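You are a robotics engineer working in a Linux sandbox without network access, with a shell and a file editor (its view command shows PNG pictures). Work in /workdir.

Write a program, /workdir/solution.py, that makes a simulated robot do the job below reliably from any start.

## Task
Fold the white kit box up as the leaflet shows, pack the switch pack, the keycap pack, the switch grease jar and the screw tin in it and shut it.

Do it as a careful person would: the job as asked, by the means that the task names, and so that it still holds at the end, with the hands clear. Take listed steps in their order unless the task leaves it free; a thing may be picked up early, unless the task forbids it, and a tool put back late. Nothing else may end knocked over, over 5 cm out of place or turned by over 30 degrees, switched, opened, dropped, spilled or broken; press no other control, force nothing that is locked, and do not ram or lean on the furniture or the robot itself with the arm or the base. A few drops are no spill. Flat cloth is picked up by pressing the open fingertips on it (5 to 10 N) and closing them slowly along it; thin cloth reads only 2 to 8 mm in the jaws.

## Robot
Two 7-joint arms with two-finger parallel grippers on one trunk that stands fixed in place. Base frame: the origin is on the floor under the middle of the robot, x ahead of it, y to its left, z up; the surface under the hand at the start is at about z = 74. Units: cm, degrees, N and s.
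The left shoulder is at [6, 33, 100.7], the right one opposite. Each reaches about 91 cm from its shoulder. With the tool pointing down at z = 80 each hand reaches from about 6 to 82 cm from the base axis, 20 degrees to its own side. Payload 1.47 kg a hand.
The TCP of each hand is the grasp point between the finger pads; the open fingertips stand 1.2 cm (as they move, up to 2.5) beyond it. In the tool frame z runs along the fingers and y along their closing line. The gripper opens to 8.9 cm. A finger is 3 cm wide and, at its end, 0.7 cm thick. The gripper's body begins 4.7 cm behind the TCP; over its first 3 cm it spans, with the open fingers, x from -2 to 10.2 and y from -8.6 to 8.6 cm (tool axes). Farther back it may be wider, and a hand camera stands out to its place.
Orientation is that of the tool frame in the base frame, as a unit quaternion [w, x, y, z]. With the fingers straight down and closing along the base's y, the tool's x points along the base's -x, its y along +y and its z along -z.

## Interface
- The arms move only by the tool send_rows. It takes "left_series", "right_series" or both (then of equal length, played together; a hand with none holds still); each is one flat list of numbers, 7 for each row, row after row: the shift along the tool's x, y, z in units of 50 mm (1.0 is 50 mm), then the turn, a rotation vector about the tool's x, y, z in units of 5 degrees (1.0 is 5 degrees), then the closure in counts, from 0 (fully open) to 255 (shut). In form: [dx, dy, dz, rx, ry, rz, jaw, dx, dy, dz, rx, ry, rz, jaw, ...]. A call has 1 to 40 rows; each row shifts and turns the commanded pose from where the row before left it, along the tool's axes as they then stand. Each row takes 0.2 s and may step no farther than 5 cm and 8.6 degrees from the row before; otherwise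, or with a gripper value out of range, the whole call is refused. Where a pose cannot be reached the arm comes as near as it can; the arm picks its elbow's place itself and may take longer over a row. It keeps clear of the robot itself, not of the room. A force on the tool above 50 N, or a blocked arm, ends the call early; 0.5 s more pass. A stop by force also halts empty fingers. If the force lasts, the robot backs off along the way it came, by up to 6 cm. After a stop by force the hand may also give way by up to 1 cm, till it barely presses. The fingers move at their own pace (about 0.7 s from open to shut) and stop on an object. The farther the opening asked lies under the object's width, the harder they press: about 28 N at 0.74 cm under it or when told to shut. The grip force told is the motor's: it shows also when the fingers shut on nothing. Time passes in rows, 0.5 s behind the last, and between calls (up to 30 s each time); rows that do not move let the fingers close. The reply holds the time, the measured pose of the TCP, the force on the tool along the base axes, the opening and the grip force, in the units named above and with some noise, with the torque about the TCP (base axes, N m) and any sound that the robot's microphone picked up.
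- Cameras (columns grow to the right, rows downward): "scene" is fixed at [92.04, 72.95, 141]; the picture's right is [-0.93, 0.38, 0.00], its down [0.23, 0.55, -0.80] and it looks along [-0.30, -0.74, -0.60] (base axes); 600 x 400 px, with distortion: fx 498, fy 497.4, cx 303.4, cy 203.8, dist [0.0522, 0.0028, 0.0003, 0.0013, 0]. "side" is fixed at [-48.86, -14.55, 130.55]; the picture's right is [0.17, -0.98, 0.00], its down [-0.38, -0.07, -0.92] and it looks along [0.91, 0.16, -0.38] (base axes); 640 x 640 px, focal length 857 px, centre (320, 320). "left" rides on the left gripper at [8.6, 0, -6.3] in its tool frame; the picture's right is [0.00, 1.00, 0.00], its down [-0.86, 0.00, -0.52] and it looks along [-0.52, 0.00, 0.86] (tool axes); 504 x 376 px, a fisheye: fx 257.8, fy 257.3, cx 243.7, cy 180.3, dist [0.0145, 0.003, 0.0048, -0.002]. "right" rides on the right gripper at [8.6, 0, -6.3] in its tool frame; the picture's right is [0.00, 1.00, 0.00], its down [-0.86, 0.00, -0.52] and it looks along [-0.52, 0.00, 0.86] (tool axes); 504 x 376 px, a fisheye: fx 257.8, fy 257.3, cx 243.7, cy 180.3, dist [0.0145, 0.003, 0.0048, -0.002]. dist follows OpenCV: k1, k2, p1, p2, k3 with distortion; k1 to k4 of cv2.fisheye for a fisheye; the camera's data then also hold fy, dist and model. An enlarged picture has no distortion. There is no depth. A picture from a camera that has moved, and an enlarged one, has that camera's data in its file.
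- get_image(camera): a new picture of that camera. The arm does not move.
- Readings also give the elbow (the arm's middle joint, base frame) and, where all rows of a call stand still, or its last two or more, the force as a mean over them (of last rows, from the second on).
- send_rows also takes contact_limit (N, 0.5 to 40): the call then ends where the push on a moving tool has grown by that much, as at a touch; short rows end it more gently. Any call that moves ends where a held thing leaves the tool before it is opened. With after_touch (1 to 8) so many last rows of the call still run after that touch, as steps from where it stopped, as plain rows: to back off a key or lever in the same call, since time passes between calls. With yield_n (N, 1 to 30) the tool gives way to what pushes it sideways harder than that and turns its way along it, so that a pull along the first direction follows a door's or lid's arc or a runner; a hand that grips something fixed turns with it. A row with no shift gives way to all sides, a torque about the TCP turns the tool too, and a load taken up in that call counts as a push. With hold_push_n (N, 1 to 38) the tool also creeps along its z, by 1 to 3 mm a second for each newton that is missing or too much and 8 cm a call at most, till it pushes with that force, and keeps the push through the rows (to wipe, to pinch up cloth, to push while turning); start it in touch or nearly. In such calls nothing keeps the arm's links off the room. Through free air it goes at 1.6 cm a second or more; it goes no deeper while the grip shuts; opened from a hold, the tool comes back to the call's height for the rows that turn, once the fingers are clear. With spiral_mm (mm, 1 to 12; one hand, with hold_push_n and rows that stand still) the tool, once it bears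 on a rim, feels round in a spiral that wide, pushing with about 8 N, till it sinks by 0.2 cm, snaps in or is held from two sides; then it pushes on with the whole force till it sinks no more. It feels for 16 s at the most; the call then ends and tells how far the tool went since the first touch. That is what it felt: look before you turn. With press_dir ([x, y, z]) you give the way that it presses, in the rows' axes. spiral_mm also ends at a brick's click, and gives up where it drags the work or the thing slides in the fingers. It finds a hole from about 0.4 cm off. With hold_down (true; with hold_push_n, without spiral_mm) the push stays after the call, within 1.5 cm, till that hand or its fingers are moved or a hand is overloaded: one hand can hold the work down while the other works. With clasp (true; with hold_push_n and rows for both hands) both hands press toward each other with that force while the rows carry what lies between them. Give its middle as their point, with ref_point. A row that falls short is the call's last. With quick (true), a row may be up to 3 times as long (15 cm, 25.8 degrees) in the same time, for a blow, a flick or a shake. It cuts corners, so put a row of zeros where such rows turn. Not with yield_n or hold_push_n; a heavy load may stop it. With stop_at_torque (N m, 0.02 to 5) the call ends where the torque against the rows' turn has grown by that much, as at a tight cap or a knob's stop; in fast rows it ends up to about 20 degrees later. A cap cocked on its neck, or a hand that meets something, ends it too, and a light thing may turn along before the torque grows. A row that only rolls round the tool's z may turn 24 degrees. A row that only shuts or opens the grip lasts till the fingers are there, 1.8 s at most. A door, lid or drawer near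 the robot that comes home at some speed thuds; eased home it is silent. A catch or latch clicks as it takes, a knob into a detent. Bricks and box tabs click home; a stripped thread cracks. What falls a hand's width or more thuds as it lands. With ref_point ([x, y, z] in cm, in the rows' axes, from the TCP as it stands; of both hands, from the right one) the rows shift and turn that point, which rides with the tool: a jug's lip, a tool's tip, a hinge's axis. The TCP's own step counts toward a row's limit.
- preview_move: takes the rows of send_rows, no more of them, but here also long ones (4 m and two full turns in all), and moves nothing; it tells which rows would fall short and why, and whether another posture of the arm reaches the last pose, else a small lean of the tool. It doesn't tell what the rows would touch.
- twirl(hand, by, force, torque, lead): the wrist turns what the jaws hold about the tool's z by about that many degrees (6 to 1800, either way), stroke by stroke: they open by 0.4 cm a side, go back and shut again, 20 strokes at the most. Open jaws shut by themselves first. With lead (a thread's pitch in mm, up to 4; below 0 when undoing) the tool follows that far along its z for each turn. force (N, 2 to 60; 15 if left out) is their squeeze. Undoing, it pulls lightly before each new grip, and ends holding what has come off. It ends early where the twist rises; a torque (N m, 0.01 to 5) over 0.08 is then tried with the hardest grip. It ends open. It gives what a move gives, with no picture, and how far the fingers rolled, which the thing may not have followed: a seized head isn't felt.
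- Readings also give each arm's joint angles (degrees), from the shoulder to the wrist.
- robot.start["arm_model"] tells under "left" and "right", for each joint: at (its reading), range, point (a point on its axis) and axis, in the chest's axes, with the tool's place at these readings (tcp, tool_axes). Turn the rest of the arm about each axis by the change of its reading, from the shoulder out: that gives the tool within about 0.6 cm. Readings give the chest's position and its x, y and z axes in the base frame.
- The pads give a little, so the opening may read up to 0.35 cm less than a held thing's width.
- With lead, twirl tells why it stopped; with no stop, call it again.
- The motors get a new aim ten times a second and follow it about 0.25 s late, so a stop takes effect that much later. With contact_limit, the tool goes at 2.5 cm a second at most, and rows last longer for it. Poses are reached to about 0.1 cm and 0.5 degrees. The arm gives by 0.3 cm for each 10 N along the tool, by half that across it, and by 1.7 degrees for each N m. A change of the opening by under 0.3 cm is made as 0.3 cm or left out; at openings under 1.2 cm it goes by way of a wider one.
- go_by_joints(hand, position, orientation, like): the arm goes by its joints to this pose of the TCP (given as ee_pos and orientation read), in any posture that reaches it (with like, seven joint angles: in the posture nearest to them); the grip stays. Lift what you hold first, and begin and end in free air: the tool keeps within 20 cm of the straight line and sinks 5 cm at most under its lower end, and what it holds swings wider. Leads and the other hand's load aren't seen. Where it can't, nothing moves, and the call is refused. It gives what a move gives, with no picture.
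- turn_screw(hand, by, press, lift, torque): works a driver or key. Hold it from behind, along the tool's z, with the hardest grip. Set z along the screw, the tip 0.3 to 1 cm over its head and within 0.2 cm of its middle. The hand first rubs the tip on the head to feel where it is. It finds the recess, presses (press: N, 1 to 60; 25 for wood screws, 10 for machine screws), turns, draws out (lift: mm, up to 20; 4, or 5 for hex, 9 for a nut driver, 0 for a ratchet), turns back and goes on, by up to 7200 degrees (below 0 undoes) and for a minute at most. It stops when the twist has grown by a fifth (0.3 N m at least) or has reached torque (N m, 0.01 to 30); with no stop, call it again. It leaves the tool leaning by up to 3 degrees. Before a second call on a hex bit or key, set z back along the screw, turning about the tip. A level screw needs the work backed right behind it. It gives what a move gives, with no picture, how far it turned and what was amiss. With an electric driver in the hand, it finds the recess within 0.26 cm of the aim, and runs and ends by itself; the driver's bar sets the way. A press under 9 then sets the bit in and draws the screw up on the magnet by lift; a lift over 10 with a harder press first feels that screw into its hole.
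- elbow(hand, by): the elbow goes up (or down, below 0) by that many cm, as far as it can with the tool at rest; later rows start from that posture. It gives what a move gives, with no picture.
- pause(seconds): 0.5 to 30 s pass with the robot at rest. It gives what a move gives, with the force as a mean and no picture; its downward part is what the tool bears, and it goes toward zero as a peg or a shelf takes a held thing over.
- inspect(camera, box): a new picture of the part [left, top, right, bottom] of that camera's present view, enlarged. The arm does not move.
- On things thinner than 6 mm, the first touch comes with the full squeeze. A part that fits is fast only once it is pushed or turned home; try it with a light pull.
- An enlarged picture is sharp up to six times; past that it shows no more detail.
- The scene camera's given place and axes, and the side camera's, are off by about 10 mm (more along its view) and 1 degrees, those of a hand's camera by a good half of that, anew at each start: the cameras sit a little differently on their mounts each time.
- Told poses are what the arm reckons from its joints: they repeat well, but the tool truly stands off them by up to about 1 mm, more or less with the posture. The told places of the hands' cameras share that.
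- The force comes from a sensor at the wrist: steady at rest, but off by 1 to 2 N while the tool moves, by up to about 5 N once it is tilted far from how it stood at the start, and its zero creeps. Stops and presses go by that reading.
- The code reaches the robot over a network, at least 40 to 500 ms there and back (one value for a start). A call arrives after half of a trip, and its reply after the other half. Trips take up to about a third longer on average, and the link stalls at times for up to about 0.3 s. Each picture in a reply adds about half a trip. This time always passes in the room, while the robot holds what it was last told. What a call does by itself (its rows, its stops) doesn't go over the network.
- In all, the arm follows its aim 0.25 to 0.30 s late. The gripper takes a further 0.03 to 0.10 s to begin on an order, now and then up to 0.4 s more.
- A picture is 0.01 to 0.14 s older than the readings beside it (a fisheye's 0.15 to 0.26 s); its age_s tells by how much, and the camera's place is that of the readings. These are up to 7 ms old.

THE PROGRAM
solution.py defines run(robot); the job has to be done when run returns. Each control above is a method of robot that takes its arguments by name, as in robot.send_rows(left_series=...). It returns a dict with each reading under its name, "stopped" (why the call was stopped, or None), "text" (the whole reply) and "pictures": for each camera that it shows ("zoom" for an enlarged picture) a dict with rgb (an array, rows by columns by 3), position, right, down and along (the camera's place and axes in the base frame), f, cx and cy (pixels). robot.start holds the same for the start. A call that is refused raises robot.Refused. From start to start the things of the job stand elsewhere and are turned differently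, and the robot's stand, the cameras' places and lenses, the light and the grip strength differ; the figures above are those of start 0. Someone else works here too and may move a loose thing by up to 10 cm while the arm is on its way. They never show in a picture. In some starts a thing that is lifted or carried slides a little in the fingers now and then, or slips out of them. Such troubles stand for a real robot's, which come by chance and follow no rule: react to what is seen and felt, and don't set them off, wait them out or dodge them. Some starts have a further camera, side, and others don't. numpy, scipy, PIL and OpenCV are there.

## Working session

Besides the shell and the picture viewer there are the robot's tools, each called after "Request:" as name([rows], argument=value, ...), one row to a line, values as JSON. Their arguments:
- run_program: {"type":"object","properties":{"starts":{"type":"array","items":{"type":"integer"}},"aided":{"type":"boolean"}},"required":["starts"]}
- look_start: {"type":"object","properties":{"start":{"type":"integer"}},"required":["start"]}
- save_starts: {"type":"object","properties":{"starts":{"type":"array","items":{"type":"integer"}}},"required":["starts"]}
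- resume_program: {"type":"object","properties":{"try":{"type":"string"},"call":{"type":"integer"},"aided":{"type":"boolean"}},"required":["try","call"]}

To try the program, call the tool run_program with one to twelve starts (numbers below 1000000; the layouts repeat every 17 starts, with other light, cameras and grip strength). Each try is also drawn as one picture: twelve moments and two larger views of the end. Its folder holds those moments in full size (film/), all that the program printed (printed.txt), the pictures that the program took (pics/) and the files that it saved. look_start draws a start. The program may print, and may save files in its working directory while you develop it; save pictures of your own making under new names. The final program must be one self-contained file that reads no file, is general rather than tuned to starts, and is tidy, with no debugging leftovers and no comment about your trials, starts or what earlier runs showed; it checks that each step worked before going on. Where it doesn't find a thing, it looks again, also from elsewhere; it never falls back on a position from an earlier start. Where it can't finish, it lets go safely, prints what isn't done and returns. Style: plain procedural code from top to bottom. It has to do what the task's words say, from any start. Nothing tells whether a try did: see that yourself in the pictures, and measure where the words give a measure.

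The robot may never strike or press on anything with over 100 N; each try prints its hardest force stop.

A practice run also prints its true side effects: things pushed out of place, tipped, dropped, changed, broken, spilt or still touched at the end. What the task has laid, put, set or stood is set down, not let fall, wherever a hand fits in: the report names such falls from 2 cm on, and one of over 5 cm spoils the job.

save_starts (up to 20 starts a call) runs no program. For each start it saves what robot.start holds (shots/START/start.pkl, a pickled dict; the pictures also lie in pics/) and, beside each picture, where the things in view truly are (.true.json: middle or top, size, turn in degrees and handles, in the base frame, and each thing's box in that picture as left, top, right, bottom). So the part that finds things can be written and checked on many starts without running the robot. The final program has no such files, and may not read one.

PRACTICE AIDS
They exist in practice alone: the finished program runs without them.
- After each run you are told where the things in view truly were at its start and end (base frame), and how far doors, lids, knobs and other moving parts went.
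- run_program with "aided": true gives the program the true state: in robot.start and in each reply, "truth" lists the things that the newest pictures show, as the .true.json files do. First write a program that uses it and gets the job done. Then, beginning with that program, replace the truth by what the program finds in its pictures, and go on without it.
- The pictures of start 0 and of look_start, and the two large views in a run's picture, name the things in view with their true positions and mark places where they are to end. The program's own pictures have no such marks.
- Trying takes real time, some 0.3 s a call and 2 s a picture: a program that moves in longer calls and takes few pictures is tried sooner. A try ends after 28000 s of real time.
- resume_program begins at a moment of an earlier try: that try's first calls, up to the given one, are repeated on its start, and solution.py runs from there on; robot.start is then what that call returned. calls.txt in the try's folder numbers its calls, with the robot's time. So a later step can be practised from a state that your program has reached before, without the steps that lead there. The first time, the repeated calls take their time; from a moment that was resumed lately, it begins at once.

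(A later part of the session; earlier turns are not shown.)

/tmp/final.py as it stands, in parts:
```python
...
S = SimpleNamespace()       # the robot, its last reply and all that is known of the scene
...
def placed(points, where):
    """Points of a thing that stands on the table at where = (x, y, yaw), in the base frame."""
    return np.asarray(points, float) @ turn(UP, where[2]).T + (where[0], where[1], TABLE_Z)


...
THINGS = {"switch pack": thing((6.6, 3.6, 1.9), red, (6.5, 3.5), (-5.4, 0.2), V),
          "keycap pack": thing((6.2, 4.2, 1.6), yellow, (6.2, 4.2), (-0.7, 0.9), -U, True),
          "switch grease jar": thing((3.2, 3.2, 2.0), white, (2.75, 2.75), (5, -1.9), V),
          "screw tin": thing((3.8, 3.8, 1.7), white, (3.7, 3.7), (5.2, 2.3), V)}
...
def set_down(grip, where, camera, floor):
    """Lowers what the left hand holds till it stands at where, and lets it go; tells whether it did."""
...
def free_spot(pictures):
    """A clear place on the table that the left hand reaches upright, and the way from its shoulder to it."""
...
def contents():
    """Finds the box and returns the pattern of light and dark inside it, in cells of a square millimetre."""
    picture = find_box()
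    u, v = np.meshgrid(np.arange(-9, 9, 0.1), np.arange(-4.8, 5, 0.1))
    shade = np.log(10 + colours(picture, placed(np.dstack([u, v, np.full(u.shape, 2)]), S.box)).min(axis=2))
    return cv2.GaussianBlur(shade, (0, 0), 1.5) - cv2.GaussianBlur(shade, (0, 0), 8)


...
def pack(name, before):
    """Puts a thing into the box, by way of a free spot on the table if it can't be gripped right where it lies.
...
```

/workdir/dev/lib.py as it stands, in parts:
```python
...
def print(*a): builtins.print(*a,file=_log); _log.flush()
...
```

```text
start 92016: the program ran to its end; ended at 1119 s after 576 calls; force stops 0; side effects: none; picture: runs/085_start92016/film.png
truly, at the start (base frame, cm): white kit box middle [45.2, -9.0, 74.1], turned -112.0 degrees; switch pack middle [75.8, 23.5, 74.9], turned 83.0 degrees; white kit box inside top [45.3, -9.1, 74.3], turned -112.0 degrees; keycap pack middle [70.3, 5.0, 74.8], turned 160.0 degrees; switch grease jar middle [66.5, 11.8, 75.0], turned -86.0 degrees; screw tin middle [58.0, 10.2, 74.8], turned -146.0 degrees; white kit box front wall middle [37.2, -5.8, 74.1], turned to -0.0 degrees (shut 90.0, open 0.0); white kit box wall top middle [34.7, -4.8, 74.1], turned to -0.0 degrees (shut 90.0, open 0.0); white kit box right front ear middle [32.3, -17.4, 74.1], turned to -0.0 degrees (shut 90.0, open 0.0); white kit box inner wall middle [32.2, -3.8, 74.1], turned to -0.0 degrees (shut 90.0, open 0.0); white kit box right side middle [40.4, -20.7, 74.1], turned to 0.0 degrees (shut 90.0, open 0.0); white kit box back wall middle [53.1, -12.2, 74.1], turned to -0.0 degrees (shut 90.0, open 0.0); white kit box right back ear middle [48.3, -23.8, 74.1], turned to 0.0 degrees (shut 90.0, open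 0.0); white kit box left front ear middle [41.8, 5.9, 74.1], turned to -0.0 degrees (shut 90.0, open 0.0); white kit box left side middle [49.9, 2.6, 74.1], turned to 0.0 degrees (shut 90.0, open 0.0); white kit box left back ear middle [57.8, -0.6, 74.1], turned to 0.0 degrees (shut 90.0, open 0.0)
truly, at the end (base frame, cm): white kit box middle [41.2, -7.1, 74.1], turned -129.0 degrees; switch pack middle [44.9, -3.1, 75.2], turned 141.0 degrees; white kit box inside top [41.3, -7.2, 74.3], turned -129.0 degrees; keycap pack middle [42.5, -7.3, 75.1], turned -39.0 degrees; switch grease jar middle [36.6, -9.8, 75.3], turned -96.0 degrees; screw tin middle [39.7, -12.7, 75.1], turned -155.0 degrees; white kit box lid middle [41.7, -7.5, 78.9], turned to 93.4 degrees (shut 90.0, open 0.0); white kit box wall top middle [36.6, -3.4, 79.0], turned to 81.4 degrees (shut 90.0, open 0.0); white kit box lid flap middle [37.3, -3.9, 76.8], turned to 86.3 degrees (shut 90.0, open 0.0); white kit box inner wall middle [36.9, -3.6, 76.7], turned to 97.6 degrees (shut 90.0, open 0.0); white kit box back wall middle [46.0, -11.0, 76.6], turned to 87.4 degrees (shut 90.0, open 0.0); white kit box front wall middle [36.4, -3.2, 76.6], turned to 89.5 degrees (shut 90.0, open 0.0); white kit box left lid wing middle [47.7, 0.2, 77.1], turned to 89.4 degrees (shut 90.0, open 0.0); white kit box right lid wing middle [35.4, -14.9, 77.1], turned to 87.8 degrees (shut 90.0, open 0.0); white kit box left back ear middle [50.4, -5.0, 76.6], turned to 89.4 degrees (shut 90.0, open 0.0); white kit box left front ear middle [41.2, 2.2, 76.6], turned to 89.6 degrees (shut 90.0, open 0.0)
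truly, parts that move: white kit box front wall turns from 90 (shut) to 0 (open) degrees: -0 at the start, -0 to 92.9 on the way, 89.5 at the end; white kit box wall top turns from 90 (shut) to 0 (open) degrees: -0 at the start, -0.4 to 98.5 on the way, 81.4 at the end; white kit box right front ear turns from 90 (shut) to 0 (open) degrees: -0 at the start, -8.3 to 130.8 on the way, 89.6 at the end; white kit box inner wall turns from 90 (shut) to 0 (open) degrees: -0 at the start, -0.1 to 104.9 on the way, 97.6 at the end; white kit box right side turns from 90 (shut) to 0 (open) degrees: 0 at the start, 0 to 138.5 on the way, 89.5 at the end; white kit box back wall turns from 90 (shut) to 0 (open) degrees: -0 at the start, -0.1 to 87.4 on the way, 87.4 at the end; white kit box right back ear turns from 90 (shut) to 0 (open) degrees: 0 at the start, -8.3 to 168.8 on the way, 89.4 at the end; white kit box left front ear turns from 90 (shut) to 0 (open) degrees: -0 at the start, -7.8 to 131 on the way, 89.6 at the end
The box is folded, packed and shut.
```

View /workdir/runs/085_start92016/film.png

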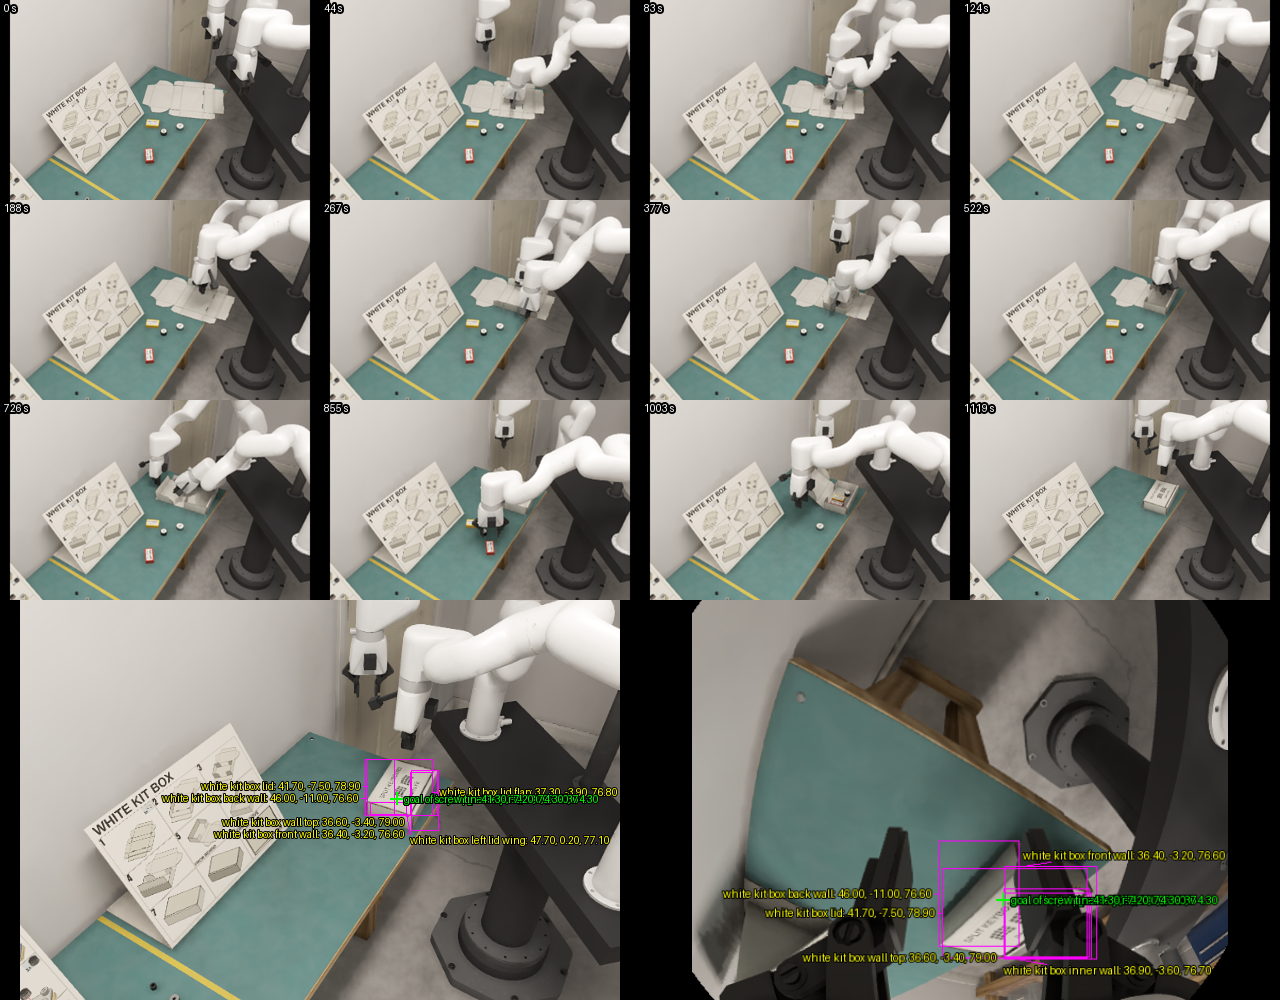

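```bash
cd /workdir; cmp solution.py /tmp/final.py && cmp solution.py runs/085_start92016/solution.py && echo same; cp /tmp/final.py /tmp/solution_085.py; cp /tmp/final.py dev/final_085.py
cat /tmp/final.py > /tmp/exp.py; cat >> /tmp/exp.py <<'P'


# practice only: each thing is first set down close beside the box's left wall
def beside_wall(name):
    item = THINGS[name]
    item.lengthwise = not item.lengthwise
    half = item.size[1 if item.lengthwise else 0] / 2
    for tries in range(5):
        grip, pictures = take(name, tries) or (None, None)
        if grip and not grip.direct:
            set_down(grip, free_spot(pictures), U, 0)
        elif grip:
            gap = 0.8 if item.round else 1.5
            print(name, "set beside the wall", set_down(grip, np.r_[placed((-10.4 - gap - half, -2, 0), S.box)[:2], S.box[2]], -U, 0))
            break
    item.lengthwise = not item.lengthwise


_take = take
def take(name, tries):
    got = _take(name, tries)
    print("  take", name, tries, got and (round(got[0].width, 1), bool(got[0].direct)), "barred", len(S.barred))
    return got


def pack_things():
    S.lookout["left"] = (np.array([0, -2, 17]), V)
    inside = contents()
    for name in THINGS:
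        beside_wall(name)
        inside = pack(name, inside)
P
cp /tmp/exp.py solution.py
```

```text
same
```

Request:
run_program(starts=[13,4,14], aided=true)

```text
start 13: the program ran to its end; ended at 1199 s after 645 calls; force stops 0; side effects: none; picture: runs/086_start13/film.png
truly, at the start (base frame, cm): white kit box middle [43.1, -17.9, 74.1], turned -80.0 degrees; switch pack middle [36.7, 7.1, 74.9], turned 129.0 degrees; white kit box inside top [43.3, -17.9, 74.3], turned -80.0 degrees; keycap pack middle [46.4, 5.8, 74.8], turned -97.0 degrees; switch grease jar middle [53.8, 22.8, 75.0], turned 82.0 degrees; screw tin middle [53.0, 5.3, 74.8], turned 20.0 degrees; white kit box front wall middle [34.6, -19.5, 74.1], turned to -0.0 degrees (shut 90.0, open 0.0); kit box leaflet middle [68.5, 20.9, 87.3], turned -89.0 degrees; white kit box wall top middle [32.0, -19.9, 74.1], turned to -0.0 degrees (shut 90.0, open 0.0); white kit box right side middle [45.4, -30.3, 74.1], turned to 0.0 degrees (shut 90.0, open 0.0); white kit box back wall middle [51.5, -16.3, 74.1], turned to -0.0 degrees (shut 90.0, open 0.0); white kit box inner wall middle [29.3, -20.4, 74.1], turned to -0.0 degrees (shut 90.0, open 0.0); white kit box right front ear middle [36.8, -31.8, 74.1], turned to -0.0 degrees (shut 90.0, open 0.0); white kit box right back ear middle [53.7, -28.7, 74.1], turned to 0.0 degrees (shut 90.0, open 0.0); white kit box left side middle [40.8, -5.5, 74.1], turned to 0.0 degrees (shut 90.0, open 0.0); white kit box left front ear middle [32.2, -7.1, 74.1], turned to -0.0 degrees (shut 90.0, open 0.0)
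truly, at the end (base frame, cm): white kit box middle [39.7, -15.2, 74.1], turned -123.0 degrees; switch pack middle [42.9, -10.7, 75.2], turned -33.0 degrees; white kit box inside top [39.9, -15.3, 74.3], turned -123.0 degrees; keycap pack middle [40.9, -15.0, 75.1], turned -32.0 degrees; switch grease jar middle [35.4, -18.2, 75.3], turned -150.0 degrees; screw tin middle [39.0, -20.7, 75.1], turned -14.0 degrees; white kit box lid middle [40.3, -15.6, 78.8], turned to 93.6 degrees (shut 90.0, open 0.0); white kit box wall top middle [34.8, -12.0, 79.0], turned to 80.5 degrees (shut 90.0, open 0.0); white kit box lid flap middle [35.5, -12.5, 76.8], turned to 86.1 degrees (shut 90.0, open 0.0); white kit box inner wall middle [35.2, -12.2, 76.7], turned to 98.5 degrees (shut 90.0, open 0.0); white kit box front wall middle [34.6, -11.9, 76.6], turned to 89.5 degrees (shut 90.0, open 0.0); white kit box back wall middle [45.0, -18.7, 76.6], turned to 87.4 degrees (shut 90.0, open 0.0); white kit box left lid wing middle [45.5, -7.3, 77.1], turned to 87.8 degrees (shut 90.0, open 0.0); white kit box right lid wing middle [34.8, -23.7, 77.1], turned to 87.8 degrees (shut 90.0, open 0.0); white kit box left front ear middle [38.8, -6.0, 76.6], turned to 89.6 degrees (shut 90.0, open 0.0); white kit box right front ear middle [30.9, -18.1, 76.6], turned to 89.6 degrees (shut 90.0, open 0.0)
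truly, parts that move: white kit box front wall turns from 90 (shut) to 0 (open) degrees: -0 at the start, -0 to 92.7 on the way, 89.5 at the end; white kit box wall top turns from 90 (shut) to 0 (open) degrees: -0 at the start, -0 to 98.1 on the way, 80.5 at the end; white kit box right side turns from 90 (shut) to 0 (open) degrees: 0 at the start, 0 to 140.7 on the way, 89.5 at the end; white kit box back wall turns from 90 (shut) to 0 (open) degrees: -0 at the start, -0.3 to 87.5 on the way, 87.4 at the end; white kit box inner wall turns from 90 (shut) to 0 (open) degrees: -0 at the start, -0 to 109.2 on the way, 98.5 at the end; white kit box right front ear turns from 90 (shut) to 0 (open) degrees: -0 at the start, -12.8 to 129.7 on the way, 89.6 at the end; white kit box right back ear turns from 90 (shut) to 0 (open) degrees: 0 at the start, -12.8 to 168.9 on the way, 88.7 at the end; white kit box left side turns from 90 (shut) to 0 (open) degrees: 0 at the start, 0 to 139.7 on the way, 89.5 at the end
  take switch pack 0 (6.6, True) barred 0
switch pack set beside the wall True
  take switch pack 0 None barred 1
  take switch pack 1 (7.2, False) barred 1
  take switch pack 2 (3.6, True) barred 1
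  take keycap pack 0 (4.2, True) barred 1
keycap pack set beside the wall True
  take keycap pack 0 (4.2, False) barred 1
  take keycap pack 1 (6.1, True) barred 1
  take switch grease jar 0 (3.1, True) barred 1
switch grease jar set beside the wall True
  take switch grease jar 0 (3.2, True) barred 1
  take screw tin 0 (3.8, True) barred 1
screw tin set beside the wall True
  take screw tin 0 (3.8, True) barred 1
The box is folded, packed and shut.

start 4: the program ran to its end; ended at 1356 s after 678 calls; force stops 0; side effects: none; picture: runs/086_start4/film.png
truly, at the start (base frame, cm): white kit box middle [44.7, -11.1, 74.1], turned -138.0 degrees; switch pack middle [62.7, 4.8, 74.9], turned -118.0 degrees; white kit box inside top [44.8, -11.2, 74.3], turned -138.0 degrees; keycap pack middle [63.4, 23.6, 74.8], turned 49.0 degrees; switch grease jar middle [59.2, 13.8, 75.0], turned 123.0 degrees; screw tin middle [69.0, 16.3, 74.8], turned -104.0 degrees; white kit box back wall middle [50.4, -17.5, 74.1], turned to -0.0 degrees (shut 90.0, open 0.0); white kit box right back ear middle [41.0, -25.8, 74.1], turned to 0.0 degrees (shut 90.0, open 0.0); white kit box lid middle [55.8, -23.4, 74.1], turned to -0.0 degrees (shut 90.0, open 0.0); white kit box right side middle [35.3, -19.5, 74.1], turned to 0.0 degrees (shut 90.0, open 0.0); white kit box right lid wing middle [47.5, -31.3, 74.1], turned to 0.0 degrees (shut 90.0, open 0.0); white kit box front wall middle [38.9, -4.7, 74.1], turned to -0.0 degrees (shut 90.0, open 0.0); white kit box lid flap middle [60.9, -29.1, 74.1], turned to 0.0 degrees (shut 90.0, open 0.0); white kit box left back ear middle [59.7, -9.0, 74.1], turned to 0.0 degrees (shut 90.0, open 0.0); white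 kit box right front ear middle [29.5, -13.0, 74.1], turned to -0.0 degrees (shut 90.0, open 0.0); white kit box left lid wing middle [64.5, -16.0, 74.1], turned to 0.0 degrees (shut 90.0, open 0.0)
truly, at the end (base frame, cm): white kit box middle [34.8, -7.3, 74.1], turned -132.0 degrees; switch pack middle [38.5, -3.5, 75.2], turned -42.0 degrees; white kit box inside top [34.9, -7.4, 74.3], turned -132.0 degrees; keycap pack middle [36.0, -7.5, 75.1], turned 139.0 degrees; switch grease jar middle [30.3, -10.1, 75.3], turned 109.0 degrees; screw tin middle [32.9, -12.7, 75.1], turned -117.0 degrees; white kit box lid middle [35.3, -7.8, 78.9], turned to 93.1 degrees (shut 90.0, open 0.0); white kit box wall top middle [30.4, -3.4, 79.0], turned to 81.9 degrees (shut 90.0, open 0.0); white kit box lid flap middle [31.0, -4.0, 76.9], turned to 86.6 degrees (shut 90.0, open 0.0); white kit box inner wall middle [30.7, -3.7, 76.7], turned to 97.2 degrees (shut 90.0, open 0.0); white kit box back wall middle [39.5, -11.5, 76.6], turned to 87.4 degrees (shut 90.0, open 0.0); white kit box front wall middle [30.2, -3.2, 76.6], turned to 89.5 degrees (shut 90.0, open 0.0); white kit box right lid wing middle [28.6, -14.9, 77.1], turned to 87.7 degrees (shut 90.0, open 0.0); white kit box left lid wing middle [41.6, -0.4, 77.1], turned to 89.8 degrees (shut 90.0, open 0.0); white kit box right front ear middle [25.6, -8.9, 76.6], turned to 89.6 degrees (shut 90.0, open 0.0); white kit box right back ear middle [34.2, -16.8, 76.6], turned to 89.4 degrees (shut 90.0, open 0.0)
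truly, parts that move: white kit box back wall turns from 90 (shut) to 0 (open) degrees: -0 at the start, -0.3 to 87.4 on the way, 87.4 at the end; white kit box right back ear turns from 90 (shut) to 0 (open) degrees: 0 at the start, -10.7 to 169.1 on the way, 89.4 at the end; white kit box lid turns from 90 (shut) to 0 (open) degrees: -0 at the start, -0.1 to 93.1 on the way, 93.1 at the end; white kit box right side turns from 90 (shut) to 0 (open) degrees: 0 at the start, 0 to 139.7 on the way, 89.5 at the end; white kit box right lid wing turns from 90 (shut) to 0 (open) degrees: 0 at the start, 0 to 145.3 on the way, 87.7 at the end; white kit box front wall turns from 90 (shut) to 0 (open) degrees: -0 at the start, -0 to 89.9 on the way, 89.5 at the end; white kit box lid flap turns from 90 (shut) to 0 (open) degrees: 0 at the start, 0 to 126.9 on the way, 86.6 at the end; white kit box left back ear turns from 90 (shut) to 0 (open) degrees: 0 at the start, -9.3 to 170.9 on the way, 89.4 at the end
The right side does not stand as it should yet.
The right side does not stand as it should yet.
  take switch pack 0 (6.6, True) barred 0
What the left hand held slipped out of its fingers.
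switch pack set beside the wall False
  take switch pack 0 (3.6, True) barred 0
  take keycap pack 0 (4.1, True) barred 0
keycap pack set beside the wall True
  take keycap pack 0 (4.1, False) barred 0
  take keycap pack 1 (6.1, True) barred 0
  take switch grease jar 0 (3.2, True) barred 0
switch grease jar set beside the wall True
  take switch grease jar 0 (3.2, True) barred 0
  take screw tin 0 (3.7, True) barred 0
screw tin set beside the wall True
  take screw tin 0 (3.7, True) barred 0
The box is folded, packed and shut.

start 14: the program ran to its end; ended at 1267 s after 678 calls; force stops 0; side effects: none; picture: runs/086_start14/film.png
truly, at the start (base frame, cm): white kit box middle [57.4, -11.5, 74.1], turned -135.0 degrees; switch pack middle [72.0, 15.6, 74.9], turned -156.0 degrees; white kit box inside top [57.5, -11.6, 74.3], turned -135.0 degrees; keycap pack middle [82.7, 13.5, 74.8], turned -166.0 degrees; switch grease jar middle [71.7, 5.4, 75.0], turned -75.0 degrees; screw tin middle [76.3, 22.5, 74.8], turned -79.0 degrees; white kit box right front ear middle [42.3, -14.2, 74.1], turned to -0.0 degrees (shut 90.0, open 0.0); white kit box left front ear middle [60.0, 3.6, 74.1], turned to -0.0 degrees (shut 90.0, open 0.0); white kit box right side middle [48.5, -20.4, 74.1], turned to 0.0 degrees (shut 90.0, open 0.0); white kit box right back ear middle [54.5, -26.4, 74.1], turned to 0.0 degrees (shut 90.0, open 0.0); white kit box front wall middle [51.3, -5.4, 74.1], turned to -0.0 degrees (shut 90.0, open 0.0); white kit box wall top middle [49.3, -3.5, 74.1], turned to -0.0 degrees (shut 90.0, open 0.0); white kit box inner wall middle [47.4, -1.6, 74.1], turned to -0.0 degrees (shut 90.0, open 0.0); white kit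 box left side middle [66.2, -2.6, 74.1], turned to 0.0 degrees (shut 90.0, open 0.0); white kit box back wall middle [63.4, -17.6, 74.1], turned to -0.0 degrees (shut 90.0, open 0.0); white kit box right lid wing middle [61.2, -31.5, 74.1], turned to 0.0 degrees (shut 90.0, open 0.0)
truly, at the end (base frame, cm): white kit box middle [44.8, -10.6, 74.1], turned -130.0 degrees; switch pack middle [48.2, -6.7, 75.2], turned -40.0 degrees; white kit box inside top [44.9, -10.8, 74.3], turned -130.0 degrees; keycap pack middle [45.9, -10.8, 75.1], turned -38.0 degrees; switch grease jar middle [40.1, -13.5, 75.3], turned -74.0 degrees; screw tin middle [43.2, -16.2, 75.1], turned -74.0 degrees; white kit box lid middle [45.3, -11.1, 78.9], turned to 93.4 degrees (shut 90.0, open 0.0); white kit box wall top middle [40.3, -6.9, 79.0], turned to 81.8 degrees (shut 90.0, open 0.0); white kit box lid flap middle [40.9, -7.4, 76.8], turned to 86.3 degrees (shut 90.0, open 0.0); white kit box inner wall middle [40.6, -7.2, 76.7], turned to 97.2 degrees (shut 90.0, open 0.0); white kit box front wall middle [40.0, -6.7, 76.6], turned to 89.5 degrees (shut 90.0, open 0.0); white kit box back wall middle [49.6, -14.6, 76.6], turned to 87.4 degrees (shut 90.0, open 0.0); white kit box right lid wing middle [38.9, -18.5, 77.1], turned to 87.8 degrees (shut 90.0, open 0.0); white kit box left lid wing middle [51.3, -3.5, 77.1], turned to 90.1 degrees (shut 90.0, open 0.0); white kit box right front ear middle [35.7, -12.5, 76.6], turned to 89.6 degrees (shut 90.0, open 0.0); white kit box left front ear middle [44.9, -1.3, 76.6], turned to 89.6 degrees (shut 90.0, open 0.0)
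truly, parts that move: white kit box right front ear turns from 90 (shut) to 0 (open) degrees: -0 at the start, -6.9 to 130.7 on the way, 89.6 at the end; white kit box left front ear turns from 90 (shut) to 0 (open) degrees: -0 at the start, -9.7 to 128.5 on the way, 89.6 at the end; white kit box right side turns from 90 (shut) to 0 (open) degrees: 0 at the start, 0 to 137.8 on the way, 89.5 at the end; white kit box right back ear turns from 90 (shut) to 0 (open) degrees: 0 at the start, -6.9 to 172 on the way, 89.4 at the end; white kit box front wall turns from 90 (shut) to 0 (open) degrees: -0 at the start, -0 to 93.3 on the way, 89.5 at the end; white kit box wall top turns from 90 (shut) to 0 (open) degrees: -0 at the start, -0.5 to 97.9 on the way, 81.8 at the end; white kit box inner wall turns from 90 (shut) to 0 (open) degrees: -0 at the start, -0.1 to 108.7 on the way, 97.2 at the end; white kit box left side turns from 90 (shut) to 0 (open) degrees: 0 at the start, 0 to 139.2 on the way, 89.5 at the end
  take switch pack 0 (6.6, True) barred 0
switch pack set beside the wall True
  take switch pack 0 (7.1, False) barred 0
  take switch pack 1 (3.6, True) barred 0
  take keycap pack 0 (4.1, False) barred 0
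  take keycap pack 1 (4.1, True) barred 0
keycap pack set beside the wall True
  take keycap pack 0 (4.1, False) barred 0
  take keycap pack 1 (6.1, True) barred 0
  take switch grease jar 0 (3.1, False) barred 0
  take switch grease jar 1 (3.1, True) barred 0
switch grease jar set beside the wall True
  take switch grease jar 0 (3.1, True) barred 0
  take screw tin 0 (3.7, False) barred 0
  take screw tin 1 (3.8, True) barred 0
screw tin set beside the wall True
  take screw tin 0 (3.8, True) barred 0
The box is folded, packed and shut.
```

```bash
cd /workdir; cp /tmp/final.py solution.py
```

```text
(no output)
```

```bash
cd /workdir; cmp solution.py runs/085_start92016/solution.py && echo "identical to the last unaided batch"; python -m py_compile solution.py && echo compiles; grep -n -i "truth\|practice\|open(\|imwrite\|pickle\|trial" solution.py; wc -l solution.py; cat runs/085*/printed.txt | sort | uniq -c; ls runs | cut -d_ -f1 | uniq -c | tail -22 | paste -s
```

```text
identical to the last unaided batch
compiles
1393 solution.py
     12 The box is folded, packed and shut.
      1 The left wing does not stand as it should yet.
      4 065	      4 066	     12 067	      1 068	      8 069	      8 070	      6 071	     10 072	      2 073	     12 074	      4 075	      1 076	      4 077	      3 078	     12 079	      8 080	      1 081	      4 082	     12 083	     12 084	     12 085	      3 086
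```

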